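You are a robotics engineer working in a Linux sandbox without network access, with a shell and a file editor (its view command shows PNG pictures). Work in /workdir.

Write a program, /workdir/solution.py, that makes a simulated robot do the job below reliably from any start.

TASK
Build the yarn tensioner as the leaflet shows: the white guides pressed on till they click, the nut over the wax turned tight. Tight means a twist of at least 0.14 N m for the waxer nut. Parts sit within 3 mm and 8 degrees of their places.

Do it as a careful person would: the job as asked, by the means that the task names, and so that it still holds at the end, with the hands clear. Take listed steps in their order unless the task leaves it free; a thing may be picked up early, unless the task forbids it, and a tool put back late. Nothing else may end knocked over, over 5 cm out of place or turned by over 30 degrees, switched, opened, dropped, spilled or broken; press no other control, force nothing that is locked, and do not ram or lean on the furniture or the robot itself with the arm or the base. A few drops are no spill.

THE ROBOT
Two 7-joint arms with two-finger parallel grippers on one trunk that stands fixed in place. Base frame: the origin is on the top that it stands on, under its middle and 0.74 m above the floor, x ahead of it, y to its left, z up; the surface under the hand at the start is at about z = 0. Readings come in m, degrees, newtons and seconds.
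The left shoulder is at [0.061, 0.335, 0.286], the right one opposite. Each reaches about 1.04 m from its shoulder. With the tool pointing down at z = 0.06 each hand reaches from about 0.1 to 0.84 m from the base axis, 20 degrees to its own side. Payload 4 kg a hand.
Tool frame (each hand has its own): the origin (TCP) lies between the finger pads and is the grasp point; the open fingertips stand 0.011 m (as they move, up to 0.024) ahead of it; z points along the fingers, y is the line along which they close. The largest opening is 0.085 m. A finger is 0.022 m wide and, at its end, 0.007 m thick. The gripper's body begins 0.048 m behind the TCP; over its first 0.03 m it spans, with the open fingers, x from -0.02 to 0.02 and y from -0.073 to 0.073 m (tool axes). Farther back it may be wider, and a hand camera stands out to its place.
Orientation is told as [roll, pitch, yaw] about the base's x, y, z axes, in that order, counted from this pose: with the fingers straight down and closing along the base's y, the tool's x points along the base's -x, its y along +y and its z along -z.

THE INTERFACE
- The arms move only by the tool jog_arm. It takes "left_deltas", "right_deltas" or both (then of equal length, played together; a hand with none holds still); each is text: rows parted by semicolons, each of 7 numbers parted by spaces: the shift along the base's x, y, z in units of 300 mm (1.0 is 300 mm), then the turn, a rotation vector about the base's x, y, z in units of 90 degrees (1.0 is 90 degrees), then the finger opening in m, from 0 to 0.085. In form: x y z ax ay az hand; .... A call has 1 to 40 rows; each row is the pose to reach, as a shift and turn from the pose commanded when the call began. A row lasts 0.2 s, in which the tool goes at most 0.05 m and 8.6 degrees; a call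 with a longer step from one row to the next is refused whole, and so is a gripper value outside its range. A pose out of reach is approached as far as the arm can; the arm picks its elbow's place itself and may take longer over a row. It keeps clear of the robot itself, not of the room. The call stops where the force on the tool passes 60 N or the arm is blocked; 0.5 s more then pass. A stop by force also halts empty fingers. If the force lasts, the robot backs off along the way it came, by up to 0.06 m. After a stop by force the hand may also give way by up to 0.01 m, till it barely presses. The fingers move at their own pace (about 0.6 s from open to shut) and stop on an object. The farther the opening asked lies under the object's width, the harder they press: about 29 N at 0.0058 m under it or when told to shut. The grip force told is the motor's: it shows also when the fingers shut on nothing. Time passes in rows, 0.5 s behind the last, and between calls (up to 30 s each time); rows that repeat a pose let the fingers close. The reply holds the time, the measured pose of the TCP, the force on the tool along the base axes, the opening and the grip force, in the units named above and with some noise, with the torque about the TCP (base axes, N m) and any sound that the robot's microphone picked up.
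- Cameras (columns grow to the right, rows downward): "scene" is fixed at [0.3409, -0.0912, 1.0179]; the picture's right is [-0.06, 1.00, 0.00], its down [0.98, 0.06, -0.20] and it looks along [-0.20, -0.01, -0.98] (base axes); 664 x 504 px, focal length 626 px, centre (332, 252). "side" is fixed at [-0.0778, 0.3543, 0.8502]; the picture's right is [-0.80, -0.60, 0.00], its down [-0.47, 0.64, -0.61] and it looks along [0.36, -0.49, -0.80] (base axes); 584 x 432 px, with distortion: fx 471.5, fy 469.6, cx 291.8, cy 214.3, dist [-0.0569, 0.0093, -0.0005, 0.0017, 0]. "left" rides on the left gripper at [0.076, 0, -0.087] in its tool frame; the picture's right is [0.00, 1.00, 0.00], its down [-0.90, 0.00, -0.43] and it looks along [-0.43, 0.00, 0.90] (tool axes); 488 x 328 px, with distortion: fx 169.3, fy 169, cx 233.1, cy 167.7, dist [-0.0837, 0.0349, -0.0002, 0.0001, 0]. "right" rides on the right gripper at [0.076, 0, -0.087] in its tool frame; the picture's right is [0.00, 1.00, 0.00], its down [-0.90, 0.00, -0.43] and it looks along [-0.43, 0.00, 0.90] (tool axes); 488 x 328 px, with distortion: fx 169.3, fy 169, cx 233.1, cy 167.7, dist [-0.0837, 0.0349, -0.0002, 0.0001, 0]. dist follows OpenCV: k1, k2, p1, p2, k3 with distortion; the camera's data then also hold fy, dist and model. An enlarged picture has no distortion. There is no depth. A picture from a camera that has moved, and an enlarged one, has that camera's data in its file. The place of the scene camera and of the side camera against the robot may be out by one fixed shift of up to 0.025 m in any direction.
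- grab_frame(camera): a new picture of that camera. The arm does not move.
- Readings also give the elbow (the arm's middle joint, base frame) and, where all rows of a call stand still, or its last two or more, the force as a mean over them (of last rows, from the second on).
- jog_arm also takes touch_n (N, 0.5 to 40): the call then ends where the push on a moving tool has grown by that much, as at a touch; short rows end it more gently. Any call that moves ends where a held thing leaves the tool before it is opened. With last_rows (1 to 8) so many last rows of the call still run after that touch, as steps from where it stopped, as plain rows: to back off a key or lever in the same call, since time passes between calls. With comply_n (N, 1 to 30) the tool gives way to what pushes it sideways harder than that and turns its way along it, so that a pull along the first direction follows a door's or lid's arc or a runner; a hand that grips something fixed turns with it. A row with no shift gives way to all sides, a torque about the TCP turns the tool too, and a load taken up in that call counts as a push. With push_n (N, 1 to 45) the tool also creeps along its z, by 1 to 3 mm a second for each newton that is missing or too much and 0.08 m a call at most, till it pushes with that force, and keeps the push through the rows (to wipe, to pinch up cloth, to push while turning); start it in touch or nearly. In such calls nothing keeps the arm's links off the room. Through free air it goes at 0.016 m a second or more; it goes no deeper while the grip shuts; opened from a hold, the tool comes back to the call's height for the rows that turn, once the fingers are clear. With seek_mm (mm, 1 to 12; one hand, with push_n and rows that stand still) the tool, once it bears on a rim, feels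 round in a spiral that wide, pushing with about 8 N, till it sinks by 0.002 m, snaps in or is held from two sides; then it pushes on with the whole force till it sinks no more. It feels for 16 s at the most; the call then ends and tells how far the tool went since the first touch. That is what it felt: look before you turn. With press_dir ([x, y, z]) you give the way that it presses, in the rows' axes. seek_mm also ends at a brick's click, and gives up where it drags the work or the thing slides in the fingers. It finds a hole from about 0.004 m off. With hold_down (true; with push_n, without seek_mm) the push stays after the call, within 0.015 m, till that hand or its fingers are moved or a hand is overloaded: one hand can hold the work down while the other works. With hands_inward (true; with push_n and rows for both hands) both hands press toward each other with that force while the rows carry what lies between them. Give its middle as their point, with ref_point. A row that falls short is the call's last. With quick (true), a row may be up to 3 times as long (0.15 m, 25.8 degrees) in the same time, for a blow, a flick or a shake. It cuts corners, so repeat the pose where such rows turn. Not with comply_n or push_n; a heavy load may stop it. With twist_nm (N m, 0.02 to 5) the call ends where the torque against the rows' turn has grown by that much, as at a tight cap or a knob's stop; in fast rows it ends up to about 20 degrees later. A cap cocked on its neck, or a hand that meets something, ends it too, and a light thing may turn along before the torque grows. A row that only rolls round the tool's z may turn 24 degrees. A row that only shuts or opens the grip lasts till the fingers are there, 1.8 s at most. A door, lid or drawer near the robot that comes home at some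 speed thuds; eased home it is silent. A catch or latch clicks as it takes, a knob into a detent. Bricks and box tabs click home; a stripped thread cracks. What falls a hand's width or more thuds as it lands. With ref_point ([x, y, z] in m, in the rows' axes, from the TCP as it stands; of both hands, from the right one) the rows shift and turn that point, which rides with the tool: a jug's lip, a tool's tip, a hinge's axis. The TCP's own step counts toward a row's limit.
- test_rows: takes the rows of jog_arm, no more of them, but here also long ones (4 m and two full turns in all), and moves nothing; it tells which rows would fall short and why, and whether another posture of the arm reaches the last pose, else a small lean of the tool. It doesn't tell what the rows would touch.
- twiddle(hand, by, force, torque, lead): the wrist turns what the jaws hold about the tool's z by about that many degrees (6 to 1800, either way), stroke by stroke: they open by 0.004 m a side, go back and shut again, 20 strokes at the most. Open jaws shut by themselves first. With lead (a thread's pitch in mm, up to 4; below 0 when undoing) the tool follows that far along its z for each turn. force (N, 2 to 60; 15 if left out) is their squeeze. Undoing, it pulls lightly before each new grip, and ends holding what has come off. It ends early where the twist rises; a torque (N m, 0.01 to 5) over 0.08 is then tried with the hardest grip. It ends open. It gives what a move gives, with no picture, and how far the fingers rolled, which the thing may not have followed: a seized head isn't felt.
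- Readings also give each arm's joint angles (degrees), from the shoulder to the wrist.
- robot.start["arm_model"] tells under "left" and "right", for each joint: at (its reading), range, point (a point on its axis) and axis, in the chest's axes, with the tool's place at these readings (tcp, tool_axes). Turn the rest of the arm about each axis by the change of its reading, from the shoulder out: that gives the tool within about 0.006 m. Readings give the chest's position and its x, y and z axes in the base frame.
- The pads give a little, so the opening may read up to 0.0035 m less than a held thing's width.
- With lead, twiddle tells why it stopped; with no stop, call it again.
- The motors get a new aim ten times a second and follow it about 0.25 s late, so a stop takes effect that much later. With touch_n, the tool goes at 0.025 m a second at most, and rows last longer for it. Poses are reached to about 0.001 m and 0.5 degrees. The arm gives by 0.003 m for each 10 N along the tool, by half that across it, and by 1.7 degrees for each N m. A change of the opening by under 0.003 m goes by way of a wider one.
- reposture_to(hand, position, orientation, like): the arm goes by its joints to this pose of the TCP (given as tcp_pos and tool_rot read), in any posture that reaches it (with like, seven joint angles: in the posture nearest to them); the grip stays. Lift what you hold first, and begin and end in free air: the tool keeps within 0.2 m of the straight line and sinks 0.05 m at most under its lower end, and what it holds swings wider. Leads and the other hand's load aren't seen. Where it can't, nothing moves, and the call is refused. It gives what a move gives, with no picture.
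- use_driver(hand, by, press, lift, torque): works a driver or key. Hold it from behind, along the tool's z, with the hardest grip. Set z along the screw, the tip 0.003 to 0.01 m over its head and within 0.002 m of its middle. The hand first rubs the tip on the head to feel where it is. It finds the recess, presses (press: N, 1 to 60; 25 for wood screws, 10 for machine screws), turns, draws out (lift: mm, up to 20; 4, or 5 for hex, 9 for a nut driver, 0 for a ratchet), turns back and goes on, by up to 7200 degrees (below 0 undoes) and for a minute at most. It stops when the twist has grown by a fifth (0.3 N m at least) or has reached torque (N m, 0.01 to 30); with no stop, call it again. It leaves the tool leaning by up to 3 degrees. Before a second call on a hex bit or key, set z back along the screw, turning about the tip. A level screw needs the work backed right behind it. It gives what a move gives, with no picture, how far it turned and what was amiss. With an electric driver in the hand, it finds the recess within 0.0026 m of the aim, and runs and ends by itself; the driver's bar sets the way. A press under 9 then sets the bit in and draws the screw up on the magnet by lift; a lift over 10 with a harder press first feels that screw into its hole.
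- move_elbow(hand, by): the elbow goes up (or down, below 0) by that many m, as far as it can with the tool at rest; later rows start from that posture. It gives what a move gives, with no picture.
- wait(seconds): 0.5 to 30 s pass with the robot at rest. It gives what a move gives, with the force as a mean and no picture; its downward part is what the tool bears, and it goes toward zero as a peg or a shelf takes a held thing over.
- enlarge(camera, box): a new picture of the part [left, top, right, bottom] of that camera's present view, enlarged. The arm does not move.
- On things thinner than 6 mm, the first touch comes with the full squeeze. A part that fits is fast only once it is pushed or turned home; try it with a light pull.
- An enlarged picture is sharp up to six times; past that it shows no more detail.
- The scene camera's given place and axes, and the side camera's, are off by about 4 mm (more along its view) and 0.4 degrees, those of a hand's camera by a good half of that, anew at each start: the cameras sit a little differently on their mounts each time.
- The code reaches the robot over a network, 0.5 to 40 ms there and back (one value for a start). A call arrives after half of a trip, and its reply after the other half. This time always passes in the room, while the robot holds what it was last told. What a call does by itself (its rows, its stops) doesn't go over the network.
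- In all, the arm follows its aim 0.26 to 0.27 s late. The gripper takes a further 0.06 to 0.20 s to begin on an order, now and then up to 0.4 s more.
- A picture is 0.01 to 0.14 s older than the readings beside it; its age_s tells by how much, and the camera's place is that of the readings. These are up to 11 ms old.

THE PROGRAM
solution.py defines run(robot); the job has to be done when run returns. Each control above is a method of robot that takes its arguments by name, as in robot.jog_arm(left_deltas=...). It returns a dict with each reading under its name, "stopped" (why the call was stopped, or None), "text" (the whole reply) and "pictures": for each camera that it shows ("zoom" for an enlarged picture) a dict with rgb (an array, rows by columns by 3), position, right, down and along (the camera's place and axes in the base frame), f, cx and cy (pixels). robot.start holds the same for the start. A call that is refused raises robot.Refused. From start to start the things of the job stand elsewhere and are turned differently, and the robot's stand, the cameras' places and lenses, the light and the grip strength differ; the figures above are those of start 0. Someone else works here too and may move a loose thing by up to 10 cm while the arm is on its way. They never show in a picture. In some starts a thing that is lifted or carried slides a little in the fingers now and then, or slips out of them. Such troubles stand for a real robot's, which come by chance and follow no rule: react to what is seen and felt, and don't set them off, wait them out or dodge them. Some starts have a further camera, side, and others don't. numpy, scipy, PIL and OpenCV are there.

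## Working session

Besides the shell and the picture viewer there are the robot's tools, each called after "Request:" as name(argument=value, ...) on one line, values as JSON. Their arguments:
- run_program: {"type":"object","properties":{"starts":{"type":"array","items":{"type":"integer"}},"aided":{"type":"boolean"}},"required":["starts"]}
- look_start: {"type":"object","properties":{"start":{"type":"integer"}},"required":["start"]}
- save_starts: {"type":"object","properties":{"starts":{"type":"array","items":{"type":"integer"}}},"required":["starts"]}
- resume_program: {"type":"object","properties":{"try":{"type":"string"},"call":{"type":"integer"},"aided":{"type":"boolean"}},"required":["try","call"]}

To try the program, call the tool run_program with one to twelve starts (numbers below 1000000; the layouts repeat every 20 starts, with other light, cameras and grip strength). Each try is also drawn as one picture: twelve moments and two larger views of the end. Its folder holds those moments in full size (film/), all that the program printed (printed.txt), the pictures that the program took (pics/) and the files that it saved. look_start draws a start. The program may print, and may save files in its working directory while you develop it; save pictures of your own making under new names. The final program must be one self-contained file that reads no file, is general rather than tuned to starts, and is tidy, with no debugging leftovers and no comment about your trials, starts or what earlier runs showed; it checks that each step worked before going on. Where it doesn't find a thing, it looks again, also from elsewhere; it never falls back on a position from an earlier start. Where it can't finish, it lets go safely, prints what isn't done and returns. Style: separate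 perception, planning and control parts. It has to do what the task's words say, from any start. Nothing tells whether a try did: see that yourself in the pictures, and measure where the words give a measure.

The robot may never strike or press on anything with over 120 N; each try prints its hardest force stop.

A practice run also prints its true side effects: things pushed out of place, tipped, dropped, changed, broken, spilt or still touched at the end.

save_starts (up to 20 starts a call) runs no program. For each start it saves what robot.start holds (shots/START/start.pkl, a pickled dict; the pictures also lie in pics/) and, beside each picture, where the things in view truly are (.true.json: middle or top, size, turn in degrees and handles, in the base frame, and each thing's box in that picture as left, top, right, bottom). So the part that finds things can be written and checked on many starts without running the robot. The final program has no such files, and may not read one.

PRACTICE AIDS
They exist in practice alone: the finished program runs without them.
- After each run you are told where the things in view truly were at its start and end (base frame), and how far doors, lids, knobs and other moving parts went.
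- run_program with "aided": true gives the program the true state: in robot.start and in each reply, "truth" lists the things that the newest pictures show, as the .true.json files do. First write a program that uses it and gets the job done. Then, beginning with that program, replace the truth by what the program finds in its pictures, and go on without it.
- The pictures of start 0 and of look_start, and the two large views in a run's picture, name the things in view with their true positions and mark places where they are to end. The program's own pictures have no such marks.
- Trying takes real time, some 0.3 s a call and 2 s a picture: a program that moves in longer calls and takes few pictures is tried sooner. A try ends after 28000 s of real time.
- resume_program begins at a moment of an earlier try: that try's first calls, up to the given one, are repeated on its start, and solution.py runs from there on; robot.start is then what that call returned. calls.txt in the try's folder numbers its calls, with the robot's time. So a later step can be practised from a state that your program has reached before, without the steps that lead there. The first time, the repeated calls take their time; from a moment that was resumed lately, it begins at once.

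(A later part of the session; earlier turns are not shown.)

```bash
cd /workdir/dev; cat f_control.py; cat z_dev.py; cat replay.py
```

```text
# ======================================================================================
# Control
# ======================================================================================

SQUEEZE = 8 * MM
GIVE = 0.3 * MM  # for each newton along the tool
FINE_STEP, SLOW_STEP = 1 * MM, 4 * MM


class Mishap(Exception):
    """A step went wrong in a way that another try may mend."""


class Astray(Mishap):
    """An arm did not get where it was sent."""


class Link:
    """The robot's calls; keeps the newest readings and counts the snaps that were heard."""

    def __init__(self, robot):
        self.robot, self.readings, self.snaps = robot, dict(robot.start), 0

    def call(self, name, **arguments):
        try:
            reply = getattr(self.robot, name)(**arguments)
        except self.robot.Refused as refusal:
            raise Mishap(f"{name} was refused: {refusal}") from refusal
        self.readings.update(reply)
        self.snaps += any(word in str(reply.get("heard", "")) for word in ("snap", "click"))
        return reply


class Arm:
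    """One arm with its gripper and camera.

    Rows count from the commanded pose, which the robot does not tell, so it is tracked as aim.
    load is the part between the fingers, with its pose in the tool frame."""

    def __init__(self, link, hand):
        self.link, self.hand, self.mount = link, hand, Mount()
        start = link.robot.start
        self.kinematics = Kinematics(start["arm_model"][hand], start["chest position"])
        self.aim, self.opening, self.load, self.dropped_at = self.pose, OPEN, None, None
        self.lens = start["pictures"][hand]
        self.camera = self.pose.inverse() @ camera_pose(self.lens)

    def reading(self, name):
        return np.array(self.link.readings[f"{self.hand}_{name}"])

    @property
    def pose(self):
        turned = Rotation.from_euler("xyz", self.reading("tool_rot"), degrees=True)
        return Pose(self.reading("tcp_pos"), turned.as_matrix() @ TOOL_DOWN)

    @property
    def width(self):
        return float(self.reading("gripper_width"))

    def follow(self, path, **guards):
        """Moves the tool through poses, one a row; tells whether it got to the end unstopped."""
        for first in range(0, len(path), 40):
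            poses = path[first:first + 40]
            rows = ";".join(" ".join(f"{value:.5f}" for value in (
                *twist_between(self.aim, pose) / np.repeat([0.3, np.pi / 2], 3), self.opening))
                for pose in poses)
            stopped = self.link.call("jog_arm", **{f"{self.hand}_deltas": rows}, **guards)["stopped"]
            self.aim = self._nearest([self.aim] + poses) if stopped else poses[-1]
            self.check_load()
            if stopped:
                return False
        return True

    def _nearest(self, path):
        """The pose on a path that the stopped tool has got to."""
        measured, lever = self.pose, np.repeat([1, 0.05], 3)
        poses = [nudged(a, twist_between(a, b) * share) for a, b in zip(path, path[1:])
                 for share in np.linspace(0, 1, 17)]
        best = min(poses, key=lambda pose: np.linalg.norm(twist_between(pose, measured) * lever))
        return best if np.linalg.norm(best.p - measured.p) < 3 * MM else measured

    def glide(self, goal, step=0.015, **guards):
        """Moves the tool in a straight line."""
        return self.follow(between(self.aim, goal, step), **guards)

    def travel(self, path):
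        """Moves the tool through free air till it rests at the path's end."""
        arrived = self.follow(path + path[-1:])
        error = twist_between(self.aim, self.pose)
        astray = np.linalg.norm(error[:3]) > 2.5 * MM or np.linalg.norm(error[3:]) > np.radians(1.2)
        self.aim = nudged(self.aim, error * (1.0 if astray else 0.25))
        if not arrived or np.linalg.norm(error * np.repeat([1, 0.1], 3)) > 8 * MM:
            raise Astray(f"the {self.hand} arm did not get where it was sent")

    def shift(self, goal, step=0.015):
        """Travels in a straight line."""
        self.travel(between(self.aim, goal, step) + [goal])

    def rise_to(self, height):
        """Goes straight up to a height, if it is lower, or as far as the arm reaches."""
        if self.aim.p[2] < height:
            with suppress(Astray):
                self.shift(above(height - self.aim.p[2])(self.aim))

    def reposture(self, goal):
        """Goes to a pose by the joints, into the posture that the planner reckons with."""
        turned = Rotation.from_matrix(goal.R @ TOOL_DOWN.T).as_euler("xyz", degrees=True)
        like = self.kinematics.inverse(goal.p, goal.R)[0]
        reply = self.link.call("reposture_to", hand=self.hand, position=goal.p.tolist(),
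                               orientation=turned.tolist(), like=like.tolist())
        self.aim = self.pose if reply["stopped"] else goal

    def posture_error(self):
        """How far the elbow (m) and the joints (degrees) are from the planner's posture."""
        planned = self.kinematics.inverse(self.aim.p, self.aim.R)
        elbow = self.kinematics.forward(planned)[0][0]
        return (np.linalg.norm(elbow - self.reading("elbow")),
                np.abs(planned[0] - self.reading("joint angles")).max())

    def raise_elbow(self):
        self.link.call("move_elbow", hand=self.hand, by=0.2)

    def open(self, opening):
        """Lets go, and sees that the fingers have got that wide."""
        self.opening, self.load = min(opening, OPEN), None
        for _ in range(3):
            self.follow([self.aim])
            if abs(self.width - self.opening) < 3 * MM:
                return
        raise Mishap(f"the {self.hand} fingers do not open")

    def close_on(self, load):
        """Grips a part (given in the tool frame), and sees that something that wide is there."""
        self.opening = load.kind.width - SQUEEZE
        for _ in range(3):
            self.follow([self.aim])
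            if self.reading("grip_force") > 8 or self.width < self.opening + 2 * MM:
                break
        if not -3.8 * MM < self.width - load.kind.width < 2.5 * MM:
            raise Mishap(f"the {self.hand} fingers did not get the {load.kind.name}")
        self.load = load

    def check_load(self):
        if self.load and self.width < self.load.kind.width - 5.5 * MM:
            name, self.load, self.dropped_at = self.load.kind.name, None, self.pose.p
            raise Mishap(f"the {name} has left the {self.hand} fingers")

    def bearing(self):
        """The upward force on the tool, as a mean over a moment of rest."""
        self.link.call("wait", seconds=0.5)
        return self.reading("mean force")[2]

    def ease(self):
        """Backs off upward till the tool no longer presses."""
        self.glide(above(max(self.bearing(), 0) * GIVE)(self.aim))

    def is_held_down(self):
        """Whether what the fingers hold withstands a light pull."""
        start = self.aim
        free = self.glide(above(5 * MM)(start), FINE_STEP / 2, touch_n=1.8)
        if not free:
            self.glide(start, FINE_STEP)
        return not free

    def twist(self, axis):
        """The clockwise torque that the tool exerts about an upright axis, as a mean at rest."""
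        torques = []
        for _ in range(9):
            self.link.call("wait", seconds=0.5)
            torques.append(self.reading("moment")
                           + np.cross(self.pose.p - axis, self.reading("mean force")))
        return np.mean(torques, axis=0)[2]

    def picture(self, box):
        """An enlarged picture of a box of the camera's view."""
        reply = self.link.call("enlarge", camera=self.hand, box=[int(round(edge)) for edge in box])
        return View(reply["pictures"]["zoom"], self.mount, self.pose, self.width)

    def look(self, point, zoom):
        """An enlarged picture around a point."""
        x, y, z = (self.pose @ self.camera).local(point)
        size = np.array(self.lens["rgb"].shape[1::-1])
        middle = [self.lens["cx"], self.lens["cy"]] + self.lens["f"] * np.array([x, y]) / z
        half = size / zoom / 2
        middle = np.clip(middle, half, size - half)
        return self.picture([*(middle - half), *(middle + half)])


# ---- development wrapper ----
import pickle as _pk, time as _tm, traceback as _tb, builtins as _bi
np.set_printoptions(precision=2, suppress=True, linewidth=200)
_LOG = []; _F = [None]; _J = [None]; _DEPTH = [0]
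def _say(*a):
    t = _J[0].link.readings['time_s'] if _J[0] else 0
    _bi.print(f"{t:6.1f} #{len(_LOG):<4d}" + ' ' * _DEPTH[0], *a, file=_F[0], flush=True)
def _s(x):
    if isinstance(x, Pose):
        return f"<{(x.p*1e3).round(1)} z{x.axis} x{np.degrees(np.arctan2(x.R[1,0],x.R[0,0])):.1f}>"
    if isinstance(x, Part): return f"{x.kind.name}{_s(x.pose)}c{x.credibility:.2f}"
    if isinstance(x, Fit): return f"fit{_s(x.pose)}s{x.score:.2f} e{x.extent:.2f}"
    if isinstance(x, Transfer): return f"T({x.hand} p{angle_between(x.grasp.axis,-UP):.0f} g{_s(x.grasp)} o{x.opening*1e3:.0f} goal{_s(x.goal)} c{x.cost:.1f})"
    if isinstance(x, (Seat,)): return str(x)
    if isinstance(x, np.ndarray): return str((x*1e3).round(1))
    if isinstance(x, (list, tuple)) and len(x) and isinstance(x[0], Pose): return '[' + ' '.join(_s(y) for y in x[:2]) + ']'
    if isinstance(x, (bool, int, str, type(None))): return str(x)
    if isinstance(x, float): return f'{x:.4f}'
    return ''
def _wrap(owner, name, enter=False):
    f = owner[name] if isinstance(owner, dict) else getattr(owner, name)
    def g(*a, **k):
        if enter: _say('>', name, *[_s(x) for x in a]); _DEPTH[0] += 1
        t = _tm.process_time()
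        try: r = f(*a, **k)
        except Mishap as e:
            _say('!', name, e); raise
        finally: _DEPTH[0] -= enter
        dt = _tm.process_time() - t
        if not enter or _s(r) not in ('', 'None'): _say('=', name, _s(r), f'({dt:.0f}s)' if dt > 3 else '')
        if name == 'find_parts': _say('  loose', *['\n              ' + _s(p) for p in a[1].loose], '\n   doubt', [_s(p) for p in r[:4]])
        if name == 'calibrate': _say('  mount', a[0].arm.mount.error * 1e3, np.sqrt(np.diag(np.linalg.inv(a[0].arm.mount.information))) * 1e3)
        return r
    if isinstance(owner, dict): owner[name] = g
    else: setattr(owner, name, g)
for _n in 'find_leaflet find_boards find_bed find_parts fit_bed fit_again fit_held find_on_post plan_fitting plan_relay'.split(): _wrap(globals(), _n)
for _n in 'fill calibrate look_closely search search_bench pick lift set_down thread lower press_home screw_tight start_nut check recover inspect relay put_aside stroke'.split():
    if hasattr(Job, _n): _wrap(Job, _n, True)
for _n in 'twist is_held_down'.split(): _wrap(Arm, _n)
class _Hybrid:
    def __init__(s, robot):
        d, n = open('/workdir/tmp/resume.txt').read().split()
        s.start, log = _pk.load(open(f'/workdir/runs/{d}/calls.pkl', 'rb')); s._log = log[:int(n)]; s._r = robot; s.Refused = robot.Refused
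    def __getattr__(s, name):
        if not s._log: return getattr(s._r, name)
        def call(**k):
            n, kk, r = s._log.pop(0)
            assert n == name, ('diverged', len(_LOG), n, name)
            if isinstance(r, str): raise s.Refused(r)
            r = dict(r); r['pictures'] = {c: {**p, 'rgb': cv2.imdecode(p['rgb'], 1)} for c, p in r['pictures'].items()}
            return r
        return call
class _Spy:
    def __init__(s, robot): s._r = robot; s.start = robot.start; s.Refused = robot.Refused
    def __getattr__(s, name):
        def call(**k):
            try: r = getattr(s._r, name)(**k)
            except s.Refused as e:
                _LOG.append((name, k, str(e))); raise
            q = dict(r); q['pictures'] = {c: {**p, 'rgb': cv2.imencode('.png', p['rgb'])[1]} for c, p in r.get('pictures', {}).items()}
            _LOG.append((name, k, q))
            h = k.get('hand') or next((h for h in HANDS if h + '_deltas' in k), None)
            extra = {a: b for a, b in k.items() if a.endswith('_n') or a.endswith('_nm')}
            if h and (r.get('stopped') or r.get('heard') or extra or name == 'reposture_to' or 'short' in r['text']):
                _say('   .', name, extra, np.array(r[h + '_tcp_pos']) * 1e3, 'F', r[h + '_ft_force'], 'M', r[h + '_moment'], 'R', r[h + '_tool_rot'], r.get(h + '_mean force', ''), 'w', r[h + '_gripper_width'], r[h + '_grip_force'], (r.get('stopped') or '')[:110], r.get('heard') or '', r['text'][r['text'].find('short') - 60:][:200] if 'short' in r['text'] else '')
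            elif r.get('heard'): _say('   . heard', r['heard'])
            return r
        return call
_init = Job.__init__
def _i(self, robot): _init(self, robot); _J[0] = self
Job.__init__ = _i
_go = Job.go
def _g(self, goal):
    _go(self, goal); e = self.arm.posture_error()
    if e[1] > 40: _say('   posture', self.arm.hand, e, self.arm.reading('joint angles'), self.planner.joints([self.arm.aim]))
Job.go = _g
_run = run
def run(robot, log='log.txt'):
    _F[0] = open(log, 'w'); t0 = _tm.time()
    if robot.start['time_s'] > 1: robot = _Hybrid(robot)
    try: _run(_Spy(robot))
    except Exception: _say(_tb.format_exc()); _bi.print(_tb.format_exc()[-300:])
    finally:
        _bi.print('built', len(_J[0].scene.built), 'real', round(_tm.time() - t0), 'cpu', round(_tm.process_time()))
        if log == 'log.txt': _pk.dump((robot.start, _LOG), open('calls.pkl', 'wb'))
"""python dev/replay.py RUNDIR [upto]: replays logged replies through the present code (or the run's own with OWN=1)"""
import sys,pickle,os,cv2,numpy as np
class Done(BaseException): pass
class Fake:
    class Refused(Exception): pass
    def __init__(s,d,upto=10**9): s.start,s.log=pickle.load(open(d+'/calls.pkl','rb')); s.i=0; s.upto=upto
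    def __getattr__(s,name):
        def call(**k):
            if s.i>=min(len(s.log),s.upto): raise Done('end')
            n,kk,r=s.log[s.i]
            if n!=name: raise Done(f'diverged at {s.i}: {name} vs {n}')
            s.i+=1
            if isinstance(r,str): raise s.Refused(r)
            r=dict(r); r['pictures']={c:{**p,'rgb':cv2.imdecode(p['rgb'],1)} for c,p in r['pictures'].items()}
            return r
        return call
def replay(d,upto=10**9,own=False,hook=None):
    G={}; exec(compile(open(d+'/solution.py' if own else '/workdir/solution.py').read(),'solution.py','exec'),G)
    if hook: hook(G)
    try: G['run'](Fake(d,upto),os.environ.get('RLOG','/workdir/tmp/replay.txt'))
    except Done as e: print(e)
    return G
if __name__=='__main__': replay(sys.argv[1],int(sys.argv[2]) if len(sys.argv)>2 else 10**9,bool(os.environ.get('OWN')))
```

```bash
cd /workdir/dev; cat g_job.py
```

```text
# ======================================================================================
# The job
# ======================================================================================

TRIES = 12
SLACK = 2 * MM
SNUG, TIGHT, TWIST_MARGIN = 0.07, 0.14, 0.05  # N m
TIGHTENING_STEP = 1.5
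THREAD_PITCH = 1 * MM
INNER_STATIONS = ((0.24, -25), (0.24, 0), (0.38, 0))
OUTER_STATIONS = ((0.38, 15), (0.24, 0), (0.24, -25))


class Job:
    """Builds the tensioner step by step. One arm works at a time while the other is parked."""

    def __init__(self, robot):
        self.link = Link(robot)
        self.arms = {hand: Arm(self.link, hand) for hand in HANDS}
        self.scene = Scene([IDENTITY.shifted(arm.kinematics.shoulder * [1, 1, 0])
                            for arm in self.arms.values()])
        self.arm, self.planners = self.arms["left"], planners_for(self.arms, self.scene)
        self.doubtful, self.lost_at = [], None
        self.visited, self.secured = set(), set()

    def build(self):
        self.get_bearings()
        for seat in STEPS:
            self.fill(seat)
        for seat in self.inspect():
            self.scene.built.remove(seat)
            self.fill(seat)

    def withdraw(self):
        """Takes the working hand out of the way."""
        for _ in range(3):
            try:
                return self.go(self.planner.park)
            except Mishap:
                self.recover()

    # Moving about

    @property
    def planner(self):
        return self.planners[self.arm.hand]

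    def use(self, hand):
        if hand != self.arm.hand:
            self.go(self.planner.park)
            self.arm = self.arms[hand]

    def go(self, goal):
        """Takes the working hand to a pose by a free route."""
        arm = self.arm
        path = self.planner.route(arm.aim, goal, arm.width, arm.load)
        if path is None:
            raise Mishap(f"the {arm.hand} arm has no free route")
        if path:
            arm.travel(path)
        if arm.posture_error()[0] > 0.07:
            arm.raise_elbow()

    def go_to_view(self, point, distance, wish, hands=HANDS):
        """Aims the camera of either hand at a point; wish tells the cost of each direction."""
        options = []
        for hand in [self.arm.hand] if self.arm.load else hands:
            arm = self.arms[hand]
            found = self.planners[hand].viewpoint(arm.camera, point, distance, arm.aim, wish)
            if found:
                options.append((found[1] + 0.4 * (arm is not self.arm), hand, found[0]))
        if not options:
            raise Mishap("no hand can look at the place")
        _, hand, pose = min(options, key=lambda option: option[0])
        self.use(hand)
        if self.arm.opening < OPEN and not self.arm.load:
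            self.arm.open(OPEN)
        self.go(pose)

    def look_round(self, point, distance, zooms, count=2, slant=27, hands=HANDS):
        """Pictures of a point by one hand, from several sides at about that slant."""
        views, sides = [], []

        def wish(directions):
            cost = np.abs(angle_between(directions, UP) - slant) / 20
            for side in sides:
                cost += 2.5 * np.maximum(1 - angle_between(directions, side) / (1.3 * slant), 0)
            return cost

        for _ in range(count):
            self.go_to_view(point, distance, wish, [self.arm.hand] if views else hands)
            views += [self.arm.look(point, zoom) for zoom in zooms]
            sides.append(unit(views[-1].camera.p - point))
        return views

    # Finding things

    def get_bearings(self):
        """Finds the leaflet, the boards, the bed and the parts, and calibrates both cameras."""
        survey = self.survey_middle()
        self.planners = planners_for(self.arms, self.scene)
        for hand in HANDS:
            self.arm = self.arms[hand]
            survey += self.survey_side()
            learn_bench_colour([view for view in survey if view.mount is self.arm.mount])
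            self.go(self.planner.park)
        self.scene.boards = find_boards(survey)
        self.scene.bed = find_bed(survey, self.scene)
        if not self.scene.bed:
            self.search_bench()
        for hand in HANDS[::-1]:
            self.calibrate(hand)
        self.doubtful = find_parts(survey, self.scene)

    def survey_middle(self):
        """Pictures of the middle of the bench, taken till they show the leaflet."""
        first = [arm.picture([0, 0, *arm.lens["rgb"].shape[1::-1]]) for arm in self.arms.values()]
        for arm in self.arms.values():
            arm.reposture(Pose(np.array([0.26, arm.kinematics.shoulder[1], 0.34]), facing(0)))
        views = []
        for y, height in ((0.125, 0.25), (0.2, 0.3), (0.14, 0.33)):
            for arm in self.arms.values():
                side = np.sign(arm.kinematics.shoulder[1])
                for x, lean in INNER_STATIONS:
                    arm.shift(Pose(np.array([x, side * y, height]), facing(0, lean)), TRAVEL_STEP)
                    views += self.wide_pictures(arm)
                learn_bench_colour([view for view in views if view.mount is arm.mount])
            self.scene.leaflet = find_leaflet(first + views)
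            if self.scene.leaflet:
                return views
        raise Mishap("the leaflet is not to be seen")

    def survey_side(self):
        """Pictures of the working hand's side of the bench."""
        views, side = [], np.sign(self.arm.kinematics.shoulder[1])
        y = side * max(side * self.scene.leaflet.p[1] + 0.36, 0.28)
        for x, lean in OUTER_STATIONS:
            with suppress(Mishap):
                self.go(Pose(np.array([x, y, 0.25]), facing(0, lean)))
                views += self.wide_pictures(self.arm)
        return views

    @staticmethod
    def wide_pictures(arm):
        return [arm.picture([left, 0, left + 272, 183]) for left in (0, 200)]

    def calibrate(self, hand):
        """Learns how a hand's camera sits on its mount, from pictures of the bed."""
        mount = self.arms[hand].mount
        for _ in range(3):
            known = mount.error, mount.information
            with suppress(Mishap):
                views = self.look_round(self.scene.bed.p + UP * 0.02, 0.24, (1.7, 3.5), 3, 30, [hand])
                return self.measure_bed(views, calibrate=True)
            mount.error, mount.information = known

    def measure_bed(self, views, screens=(), calibrate=False):
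        """Takes the bed's pose from pictures; if they do not show it there, looks for it."""
        fit = fit_bed(views, self.scene, screens, calibrate)
        if fit.score > 0.35:
            self.scene.bed = fit.pose
            return
        self.arm.rise_to(0.2)
        found = find_bed(self.look_round(self.scene.bed.p, 0.36, [1.5], 3, 22), self.scene)
        if found:
            self.scene.bed = found
        else:
            self.search_bench()
        raise Mishap("the bed was not where it had been seen")

    def look_closely(self, point):
        """Finds out what lies at a place, and enters it in the scene; returns it, or None."""
        scene = self.scene
        scene.loose = [part for part in scene.loose if np.linalg.norm(part.pose.p - point) > 0.012]
        kinds = [kind for kind in KINDS if any(seat.kind is kind and seat not in scene.built
                                               for seat in STEPS)]
        views = self.look_round(point, 0.2, [3.5])
        part = examine(point, views, scene, kinds, 2)
        if part and part.credibility > 0.3 and part.pose.axis[2] < 0.995:
            views += self.look_along(part)
            part = examine(part.pose.p, views, scene, kinds, 3, 4)
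        if not part or part.credibility < 0.42:
            return None
        if part.kind is WAX:
            part.pose = squared(part.pose, views)
        scene.loose = [other for other in scene.loose if not part.overlaps(other)] + [part]
        return part

    def look_along(self, part):
        """Slanting pictures of both ends of a part that does not stand upright."""
        views = []
        for end in (1, -1):
            side = unit(end * unit(part.pose.axis * [1, 1, 0]) + UP)
            self.go_to_view(part.pose.p, 0.2, lambda way: angle_between(way, side) / 10,
                            [self.arm.hand])
            views.append(self.arm.look(part.pose.p, 4))
        return views

    def search(self, point):
        """Looks anew at the surroundings of a place."""
        views = self.look_round(point * [1, 1, 0], 0.33, [1.7], 3, 22)
        before = self.scene.loose
        self.scene.loose = [part for part in before if np.linalg.norm(part.pose.p - point) > 0.13]
        self.doubtful = find_parts(views, self.scene)
        self.scene.loose += [part for part in before if self.scene.missing(part.kind) > 0
                             and not any(part.overlaps(other) for other in self.scene.loose)]

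    def search_bench(self):
        """Looks anew at the whole bench."""
        views, scene = [], self.scene
        for y, x in product(scene.leaflet.p[1] + np.array([0.45, 0.15, -0.15, -0.45]),
                            (0.15, scene.leaflet.p[0] - 0.07)):
            with suppress(Mishap):
                views += self.look_round(np.array([x, y, 0.0]), 0.36, [1.5], 2, 22)
        scene.boards = max(find_boards(views), scene.boards, key=len)
        scene.bed = find_bed(views, scene) or scene.bed
        if not scene.bed:
            raise Mishap("the bed is not to be seen")
        scene.loose = []
        self.doubtful = find_parts(views, scene)

    def locate(self, seat):
        """A loose part for the seat, seen closely just now."""
        target = (self.scene.bed @ seat.pose).p
        for stage in range(4):
            if self.lost_at is not None:
                place, self.lost_at = self.lost_at, None
                self.search(place)
            elif stage > 1:
                self.search_bench()
            known = [part for part in self.scene.loose if part.kind is seat.kind]
            known.sort(key=lambda part: np.linalg.norm(part.pose.p - target))
            for place in [part.pose.p for part in known] + self.doubtful[:2 * stage]:
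                part = self.look_closely(place)
                if part and part.kind is seat.kind:
                    return part
                if not part and stage == 0:
                    self.lost_at = place
                    break
        raise Mishap(f"no {seat.kind.name} is to be found")

    # Handling parts

    def fill(self, seat):
        """Does one step of the leaflet, mending what goes wrong, till it is seen to be done."""
        for _ in range(TRIES):
            try:
                perched = self.check(seat) if seat in self.visited else None
                if perched and self.is_home(seat, perched):
                    self.scene.built.append(seat)
                    self.lost_at = None
                    return
                self.attempt(seat, perched)
            except Mishap as mishap:
                print(f"Trouble with {seat}: {mishap}.")
                self.recover()
        raise Mishap(f"{seat} did not go on in {TRIES} tries")

    def attempt(self, seat, perched):
        """Takes a part to its seat, or to a better place if it cannot go there at once.

        perched is the part if it is on its post already, but not yet home."""
        part, snaps = perched or self.locate(seat), self.link.snaps
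        transfer = plan_fitting(self.planners, part, seat, self.arm.hand)
        if not transfer:
            return self.relay(part, seat)
        if perched and seat.kind in FASTENED:
            part.pose = Pose(part.pose.p, (transfer.goal @ transfer.grasp.inverse()).R)
            self.pick(transfer)
        else:
            self.pick(transfer)
            self.lift()
            self.thread(seat)
        if seat.kind is GUIDE:
            self.press_home(seat, snaps)
        elif seat.kind is NUT:
            self.screw_tight(seat)
        self.let_go(seat.travel + SIGHTING)

    def relay(self, part, seat):
        """Puts a part on a free spot from which it can be taken to its seat."""
        transfer = plan_relay(self.planners, part, seat, self.arm.hand)
        if not transfer:
            raise Mishap("no hand can take it where it lies")
        self.pick(transfer)
        self.lift()
        self.set_down([transfer.goal @ transfer.grasp.inverse()])

    def pick(self, transfer):
        """Closes the fingers on a loose part, after a last look at it."""
        part = transfer.part
        self.use(transfer.hand)
        arm = self.arm
        self.lost_at = part.pose.p
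        self.go(before(HOVER)(part.pose @ transfer.grasp))
        pose = fit_again(part, arm.look(part.pose.p, 4), self.scene)
        self.scene.loose = [other for other in self.scene.loose if other is not part]
        if not pose:
            raise Mishap("it is no longer where it was seen")
        grasp = pose @ transfer.grasp
        self.scene.failed_grasps.append(grasp)
        arm.open(transfer.opening)
        arm.shift(before(0.03)(grasp))
        if not arm.follow(between(arm.aim, before(5 * MM)(grasp), SLOW_STEP)
                          + between(before(5 * MM)(grasp), grasp, 2 * FINE_STEP), touch_n=4):
            if np.linalg.norm(arm.pose.p - grasp.p) > 3 * MM:
                raise Mishap("the fingers met something on their way down")
            arm.glide(before(1 * MM)(arm.aim))
        arm.close_on(Part(part.kind, between_pads(arm.pose.inverse() @ pose)))

    def lift(self):
        """Lifts the gripped part, and sees how it sits in the fingers."""
        arm = self.arm
        if not arm.glide(above(0.012)(arm.aim), SLOW_STEP, touch_n=8):
            raise Mishap("it does not come up")
        arm.shift(above(LIFT - 0.012)(arm.aim))
        self.measure_load()
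        self.scene.failed_grasps.pop()

    def measure_load(self):
        arm = self.arm
        view = arm.look((arm.pose @ arm.load.pose).p, 3)
        arm.load = fit_held(arm.load, view)
        if arm.load.credibility < 0.35:
            raise Mishap("it sits askew in the fingers")
        return view

    def set_down(self, rests):
        """Puts the held part on the bench, at the first of these poses that the hand can."""
        arm = self.arm
        options = (self.planner.setting_down(arm.load.kind, arm.load.pose, rest, SLACK / 2)
                   for rest in rests)
        goal, _ = next(filter(None, options), (None, None))
        if not goal:
            raise Mishap("it cannot be set down as it is held")
        self.go(above(HOVER)(goal))
        arm.shift(above(0.015)(goal))
        arm.glide(above(-5 * MM)(goal), FINE_STEP, touch_n=2.5)
        self.scene.loose.append(Part(arm.load.kind, arm.pose @ arm.load.pose))
        self.let_go(HOVER)
        self.lost_at = None

    def let_go(self, rise):
        arm = self.arm
        arm.open(arm.width + LET_GO_PLAY)
        arm.shift(above(rise)(arm.aim))

    def seated(self, seat):
        """The tool pose that holds the load in its seat, turned as little as can be."""
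        arm = self.arm
        home = self.scene.bed @ seat.pose
        x, y, _ = home.R.T @ (arm.aim @ arm.load.pose).R[:, 0]
        yaw = np.degrees(np.arctan2(y, x))
        return home @ spun(90 * round(yaw / 90) if seat.kind is WAX else yaw) @ arm.load.pose.inverse()

    def thread(self, seat):
        """Brings the held part over its post and lowers it onto it."""
        arm = self.arm
        found = self.planner.fitting(seat, arm.load.pose, SLACK)
        if not found:
            raise Mishap("it cannot go to its seat as it is held")
        drop = (found[0] @ arm.load.pose).p[2] - (self.scene.bed @ seat.pose).p[2]
        self.go(above(seat.travel + SIGHTING - drop)(found[0]))
        self.lost_at = (self.scene.bed @ seat.pose).p
        self.visited.add(seat)
        views = [arm.look(self.lost_at, 1.5)]
        self.measure_bed(views, [(seat.kind.shape, arm.pose @ arm.load.pose)])
        for across, along, spin in ((0, 0, 0), (0, 0, 0), (2, 0, 4), (-2, 0, -4), (0, 2, 8),
                                    (0, -2, -8)):
            arm.shift(above(seat.travel + 0.01)(self.seated(seat)))
            views = views[:1] + [self.measure_load(), arm.look(self.lost_at, 1.5)]
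            self.measure_bed(views, [(seat.kind.shape, arm.pose @ arm.load.pose)])
            home = self.seated(seat)
            home = home.shifted(np.cross(home.R[:, 1], UP) * across * MM + home.R[:, 1] * along * MM)
            if seat.kind is WAX:
                home = home @ arm.load.pose @ spun(spin) @ arm.load.pose.inverse()
            if self.lower(seat, home, drop):
                return
            arm.shift(above(seat.travel + 0.01)(home), SLOW_STEP)
            views = []
        raise Mishap("its hole does not find the post")

    def lower(self, seat, home, drop):
        """Lowers the held part along its post; tells whether it got far enough down."""
        arm = self.arm
        arm.shift(above(seat.travel + 4 * MM)(home), SLOW_STEP)
        if seat.kind is NUT:
            return self.start_nut(seat, home)
        entered = above(seat.travel - (13 if seat.kind in (WAX, COVER) else 6) * MM)(home)
        if not arm.glide(entered, FINE_STEP, touch_n=5):
            return False
        if seat.kind is not GUIDE:
            arm.glide(above(drop)(home), 2 * FINE_STEP, touch_n=7)
        return True

    def press_home(self, seat, snaps):
        """Presses the held guide down till it snaps; snaps is how many were heard before."""
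        arm, home = self.arm, self.seated(seat)
        for force in (9, 14, 20):
            arm.glide(above(-7 * MM)(home), FINE_STEP, touch_n=force)
            arm.ease()
            if self.link.snaps > snaps:
                break
        if self.link.snaps == snaps and not arm.is_held_down():
            raise Mishap("it does not snap on")
        self.secured.add(seat)

    def start_nut(self, seat, home):
        """Sets the held nut on its stud and turns it; tells whether the thread has caught."""
        arm = self.arm
        if arm.glide(above(seat.travel - 4 * MM)(home), FINE_STEP, touch_n=3):
            return False
        start = arm.aim
        self.turn_nut(self.stroke(seat), twist_nm=SNUG)
        if not arm.is_held_down():
            return False
        self.regrip_nut(start)
        return True

    def screw_tight(self, seat):
        """Runs the held nut down stroke by stroke, then tightens it by measure."""
        arm, start, stroke = self.arm, self.arm.aim, self.stroke(seat)
        for _ in range(int((seat.travel / THREAD_PITCH + 2) * 360 / stroke)):
            snug = not self.turn_nut(stroke, twist_nm=SNUG)
            self.regrip_nut(start)
            if snug and self.tighten(stroke):
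                return self.secured.add(seat)
            if snug:
                self.regrip_nut(start)
        raise Mishap("it does not get tight")

    def tighten(self, room):
        """Turns the snug nut on in small steps; tells whether the twist measures tight."""
        for turned in np.arange(TIGHTENING_STEP, min(room, 45), TIGHTENING_STEP):
            self.turn_nut(TIGHTENING_STEP)
            twist = self.arm.twist(self.nut_axis())
            if twist > TIGHT + TWIST_MARGIN or turned > 8 and twist < SNUG / 2:
                break
        return twist > TIGHT + TWIST_MARGIN / 2

    def nut_axis(self):
        return (self.arm.aim @ self.arm.load.pose).p

    def stroke(self, seat):
        """How many degrees the held nut can be turned before the fingers take a new hold."""
        height = (self.scene.bed @ seat.pose).p[2] - self.nut_axis()[2]
        degrees = self.planner.free_turn(seat, above(height)(self.arm.aim))
        if degrees < 30:
            raise Mishap("the hand has no room to turn it")
        return degrees

    def turn_nut(self, degrees, **guards):
        """Turns the held nut clockwise, following its thread; False if that was stopped."""
        axis, angles = self.nut_axis(), np.linspace(0, degrees, int(np.ceil(degrees / 4)) + 1)[1:]
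        return self.arm.follow([about(axis, angle, THREAD_PITCH * angle / 360) @ self.arm.aim
                                for angle in angles], **guards)

    def regrip_nut(self, start):
        """Lets the nut go, turns the hand back to the way it faced at start, and grips again."""
        arm, nut, axis = self.arm, self.arm.load, self.nut_axis()
        degrees = turn_size(start.R, arm.aim.R)
        arm.open(nut.kind.width + LET_GO_PLAY)
        angles = np.linspace(0, degrees, int(degrees / ROW_TURN) + 2)[1:]
        if not arm.follow([about(axis, -angle) @ arm.aim for angle in angles], touch_n=6):
            raise Mishap("the fingers met something as they turned back")
        arm.close_on(nut)

    # Checking and mending

    def check(self, seat):
        """The seat's part if it is on its post, else None."""
        place = (self.scene.bed @ seat.pose).p
        for slant in (42, 30):
            views = self.look_round(place, 0.2, (1.5, 3.5), 1, slant)
            self.measure_bed(views)
            part = find_on_post(seat, views[1:], self.scene)
            if part:
                return part
        self.visited.discard(seat)
        self.secured.discard(seat)
        return None

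    def is_home(self, seat, part):
        rise = (part.pose.p - (self.scene.bed @ seat.pose).p)[2]
        return abs(rise) < 2.5 * MM and (seat in self.secured or seat.kind not in FASTENED)

    def inspect(self):
        """The posts' topmost seats that a last look at the whole bed does not show filled."""
        seats = list({seat.x: seat for seat in STEPS}.values())
        with suppress(Mishap):
            views = self.look_round(self.scene.bed.p + UP * 0.03, 0.27, [1.7], 2, 35)
            self.measure_bed(views)
            found = {seat: find_on_post(seat, views, self.scene) for seat in seats}
            return [seat for seat, part in found.items() if not (part and self.is_home(seat, part))]
        return seats

    def recover(self):
        """Gets the working hand empty and into free air, in a posture that the planner knows."""
        arm = self.arm
        with suppress(Mishap):
            if arm.load and not arm.is_held_down():
                self.put_aside()
        if arm.load or arm.dropped_at is not None:
            self.lost_at = arm.pose.p if arm.dropped_at is None else arm.dropped_at
            arm.dropped_at = None
        with suppress(Mishap):
            arm.open(min(max(arm.width, arm.opening) + LET_GO_PLAY, OPEN))
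            arm.rise_to(0.13)
        with suppress(Mishap):
            if not arm.posture_error()[1] < 70:
                arm.rise_to(0.35)
                arm.reposture(self.planner.park)

    def put_aside(self):
        """Sets the held part on a free spot, or failing that on what is under it."""
        arm = self.arm
        arm.rise_to(0.13)
        try:
            self.set_down(resting_places(self.scene, arm.load.kind, arm.aim.p))
        except Mishap:
            if arm.load:
                arm.glide(above(-arm.aim.p[2])(arm.aim), SLOW_STEP, touch_n=2.5)


def run(robot):
    job = Job(robot)
    try:
        job.build()
    except Mishap as mishap:
        print(f"Giving up: {mishap}.")
    job.withdraw()
    for seat in STEPS:
        if seat not in job.scene.built:
            print(f"Not done: {seat}.")
```

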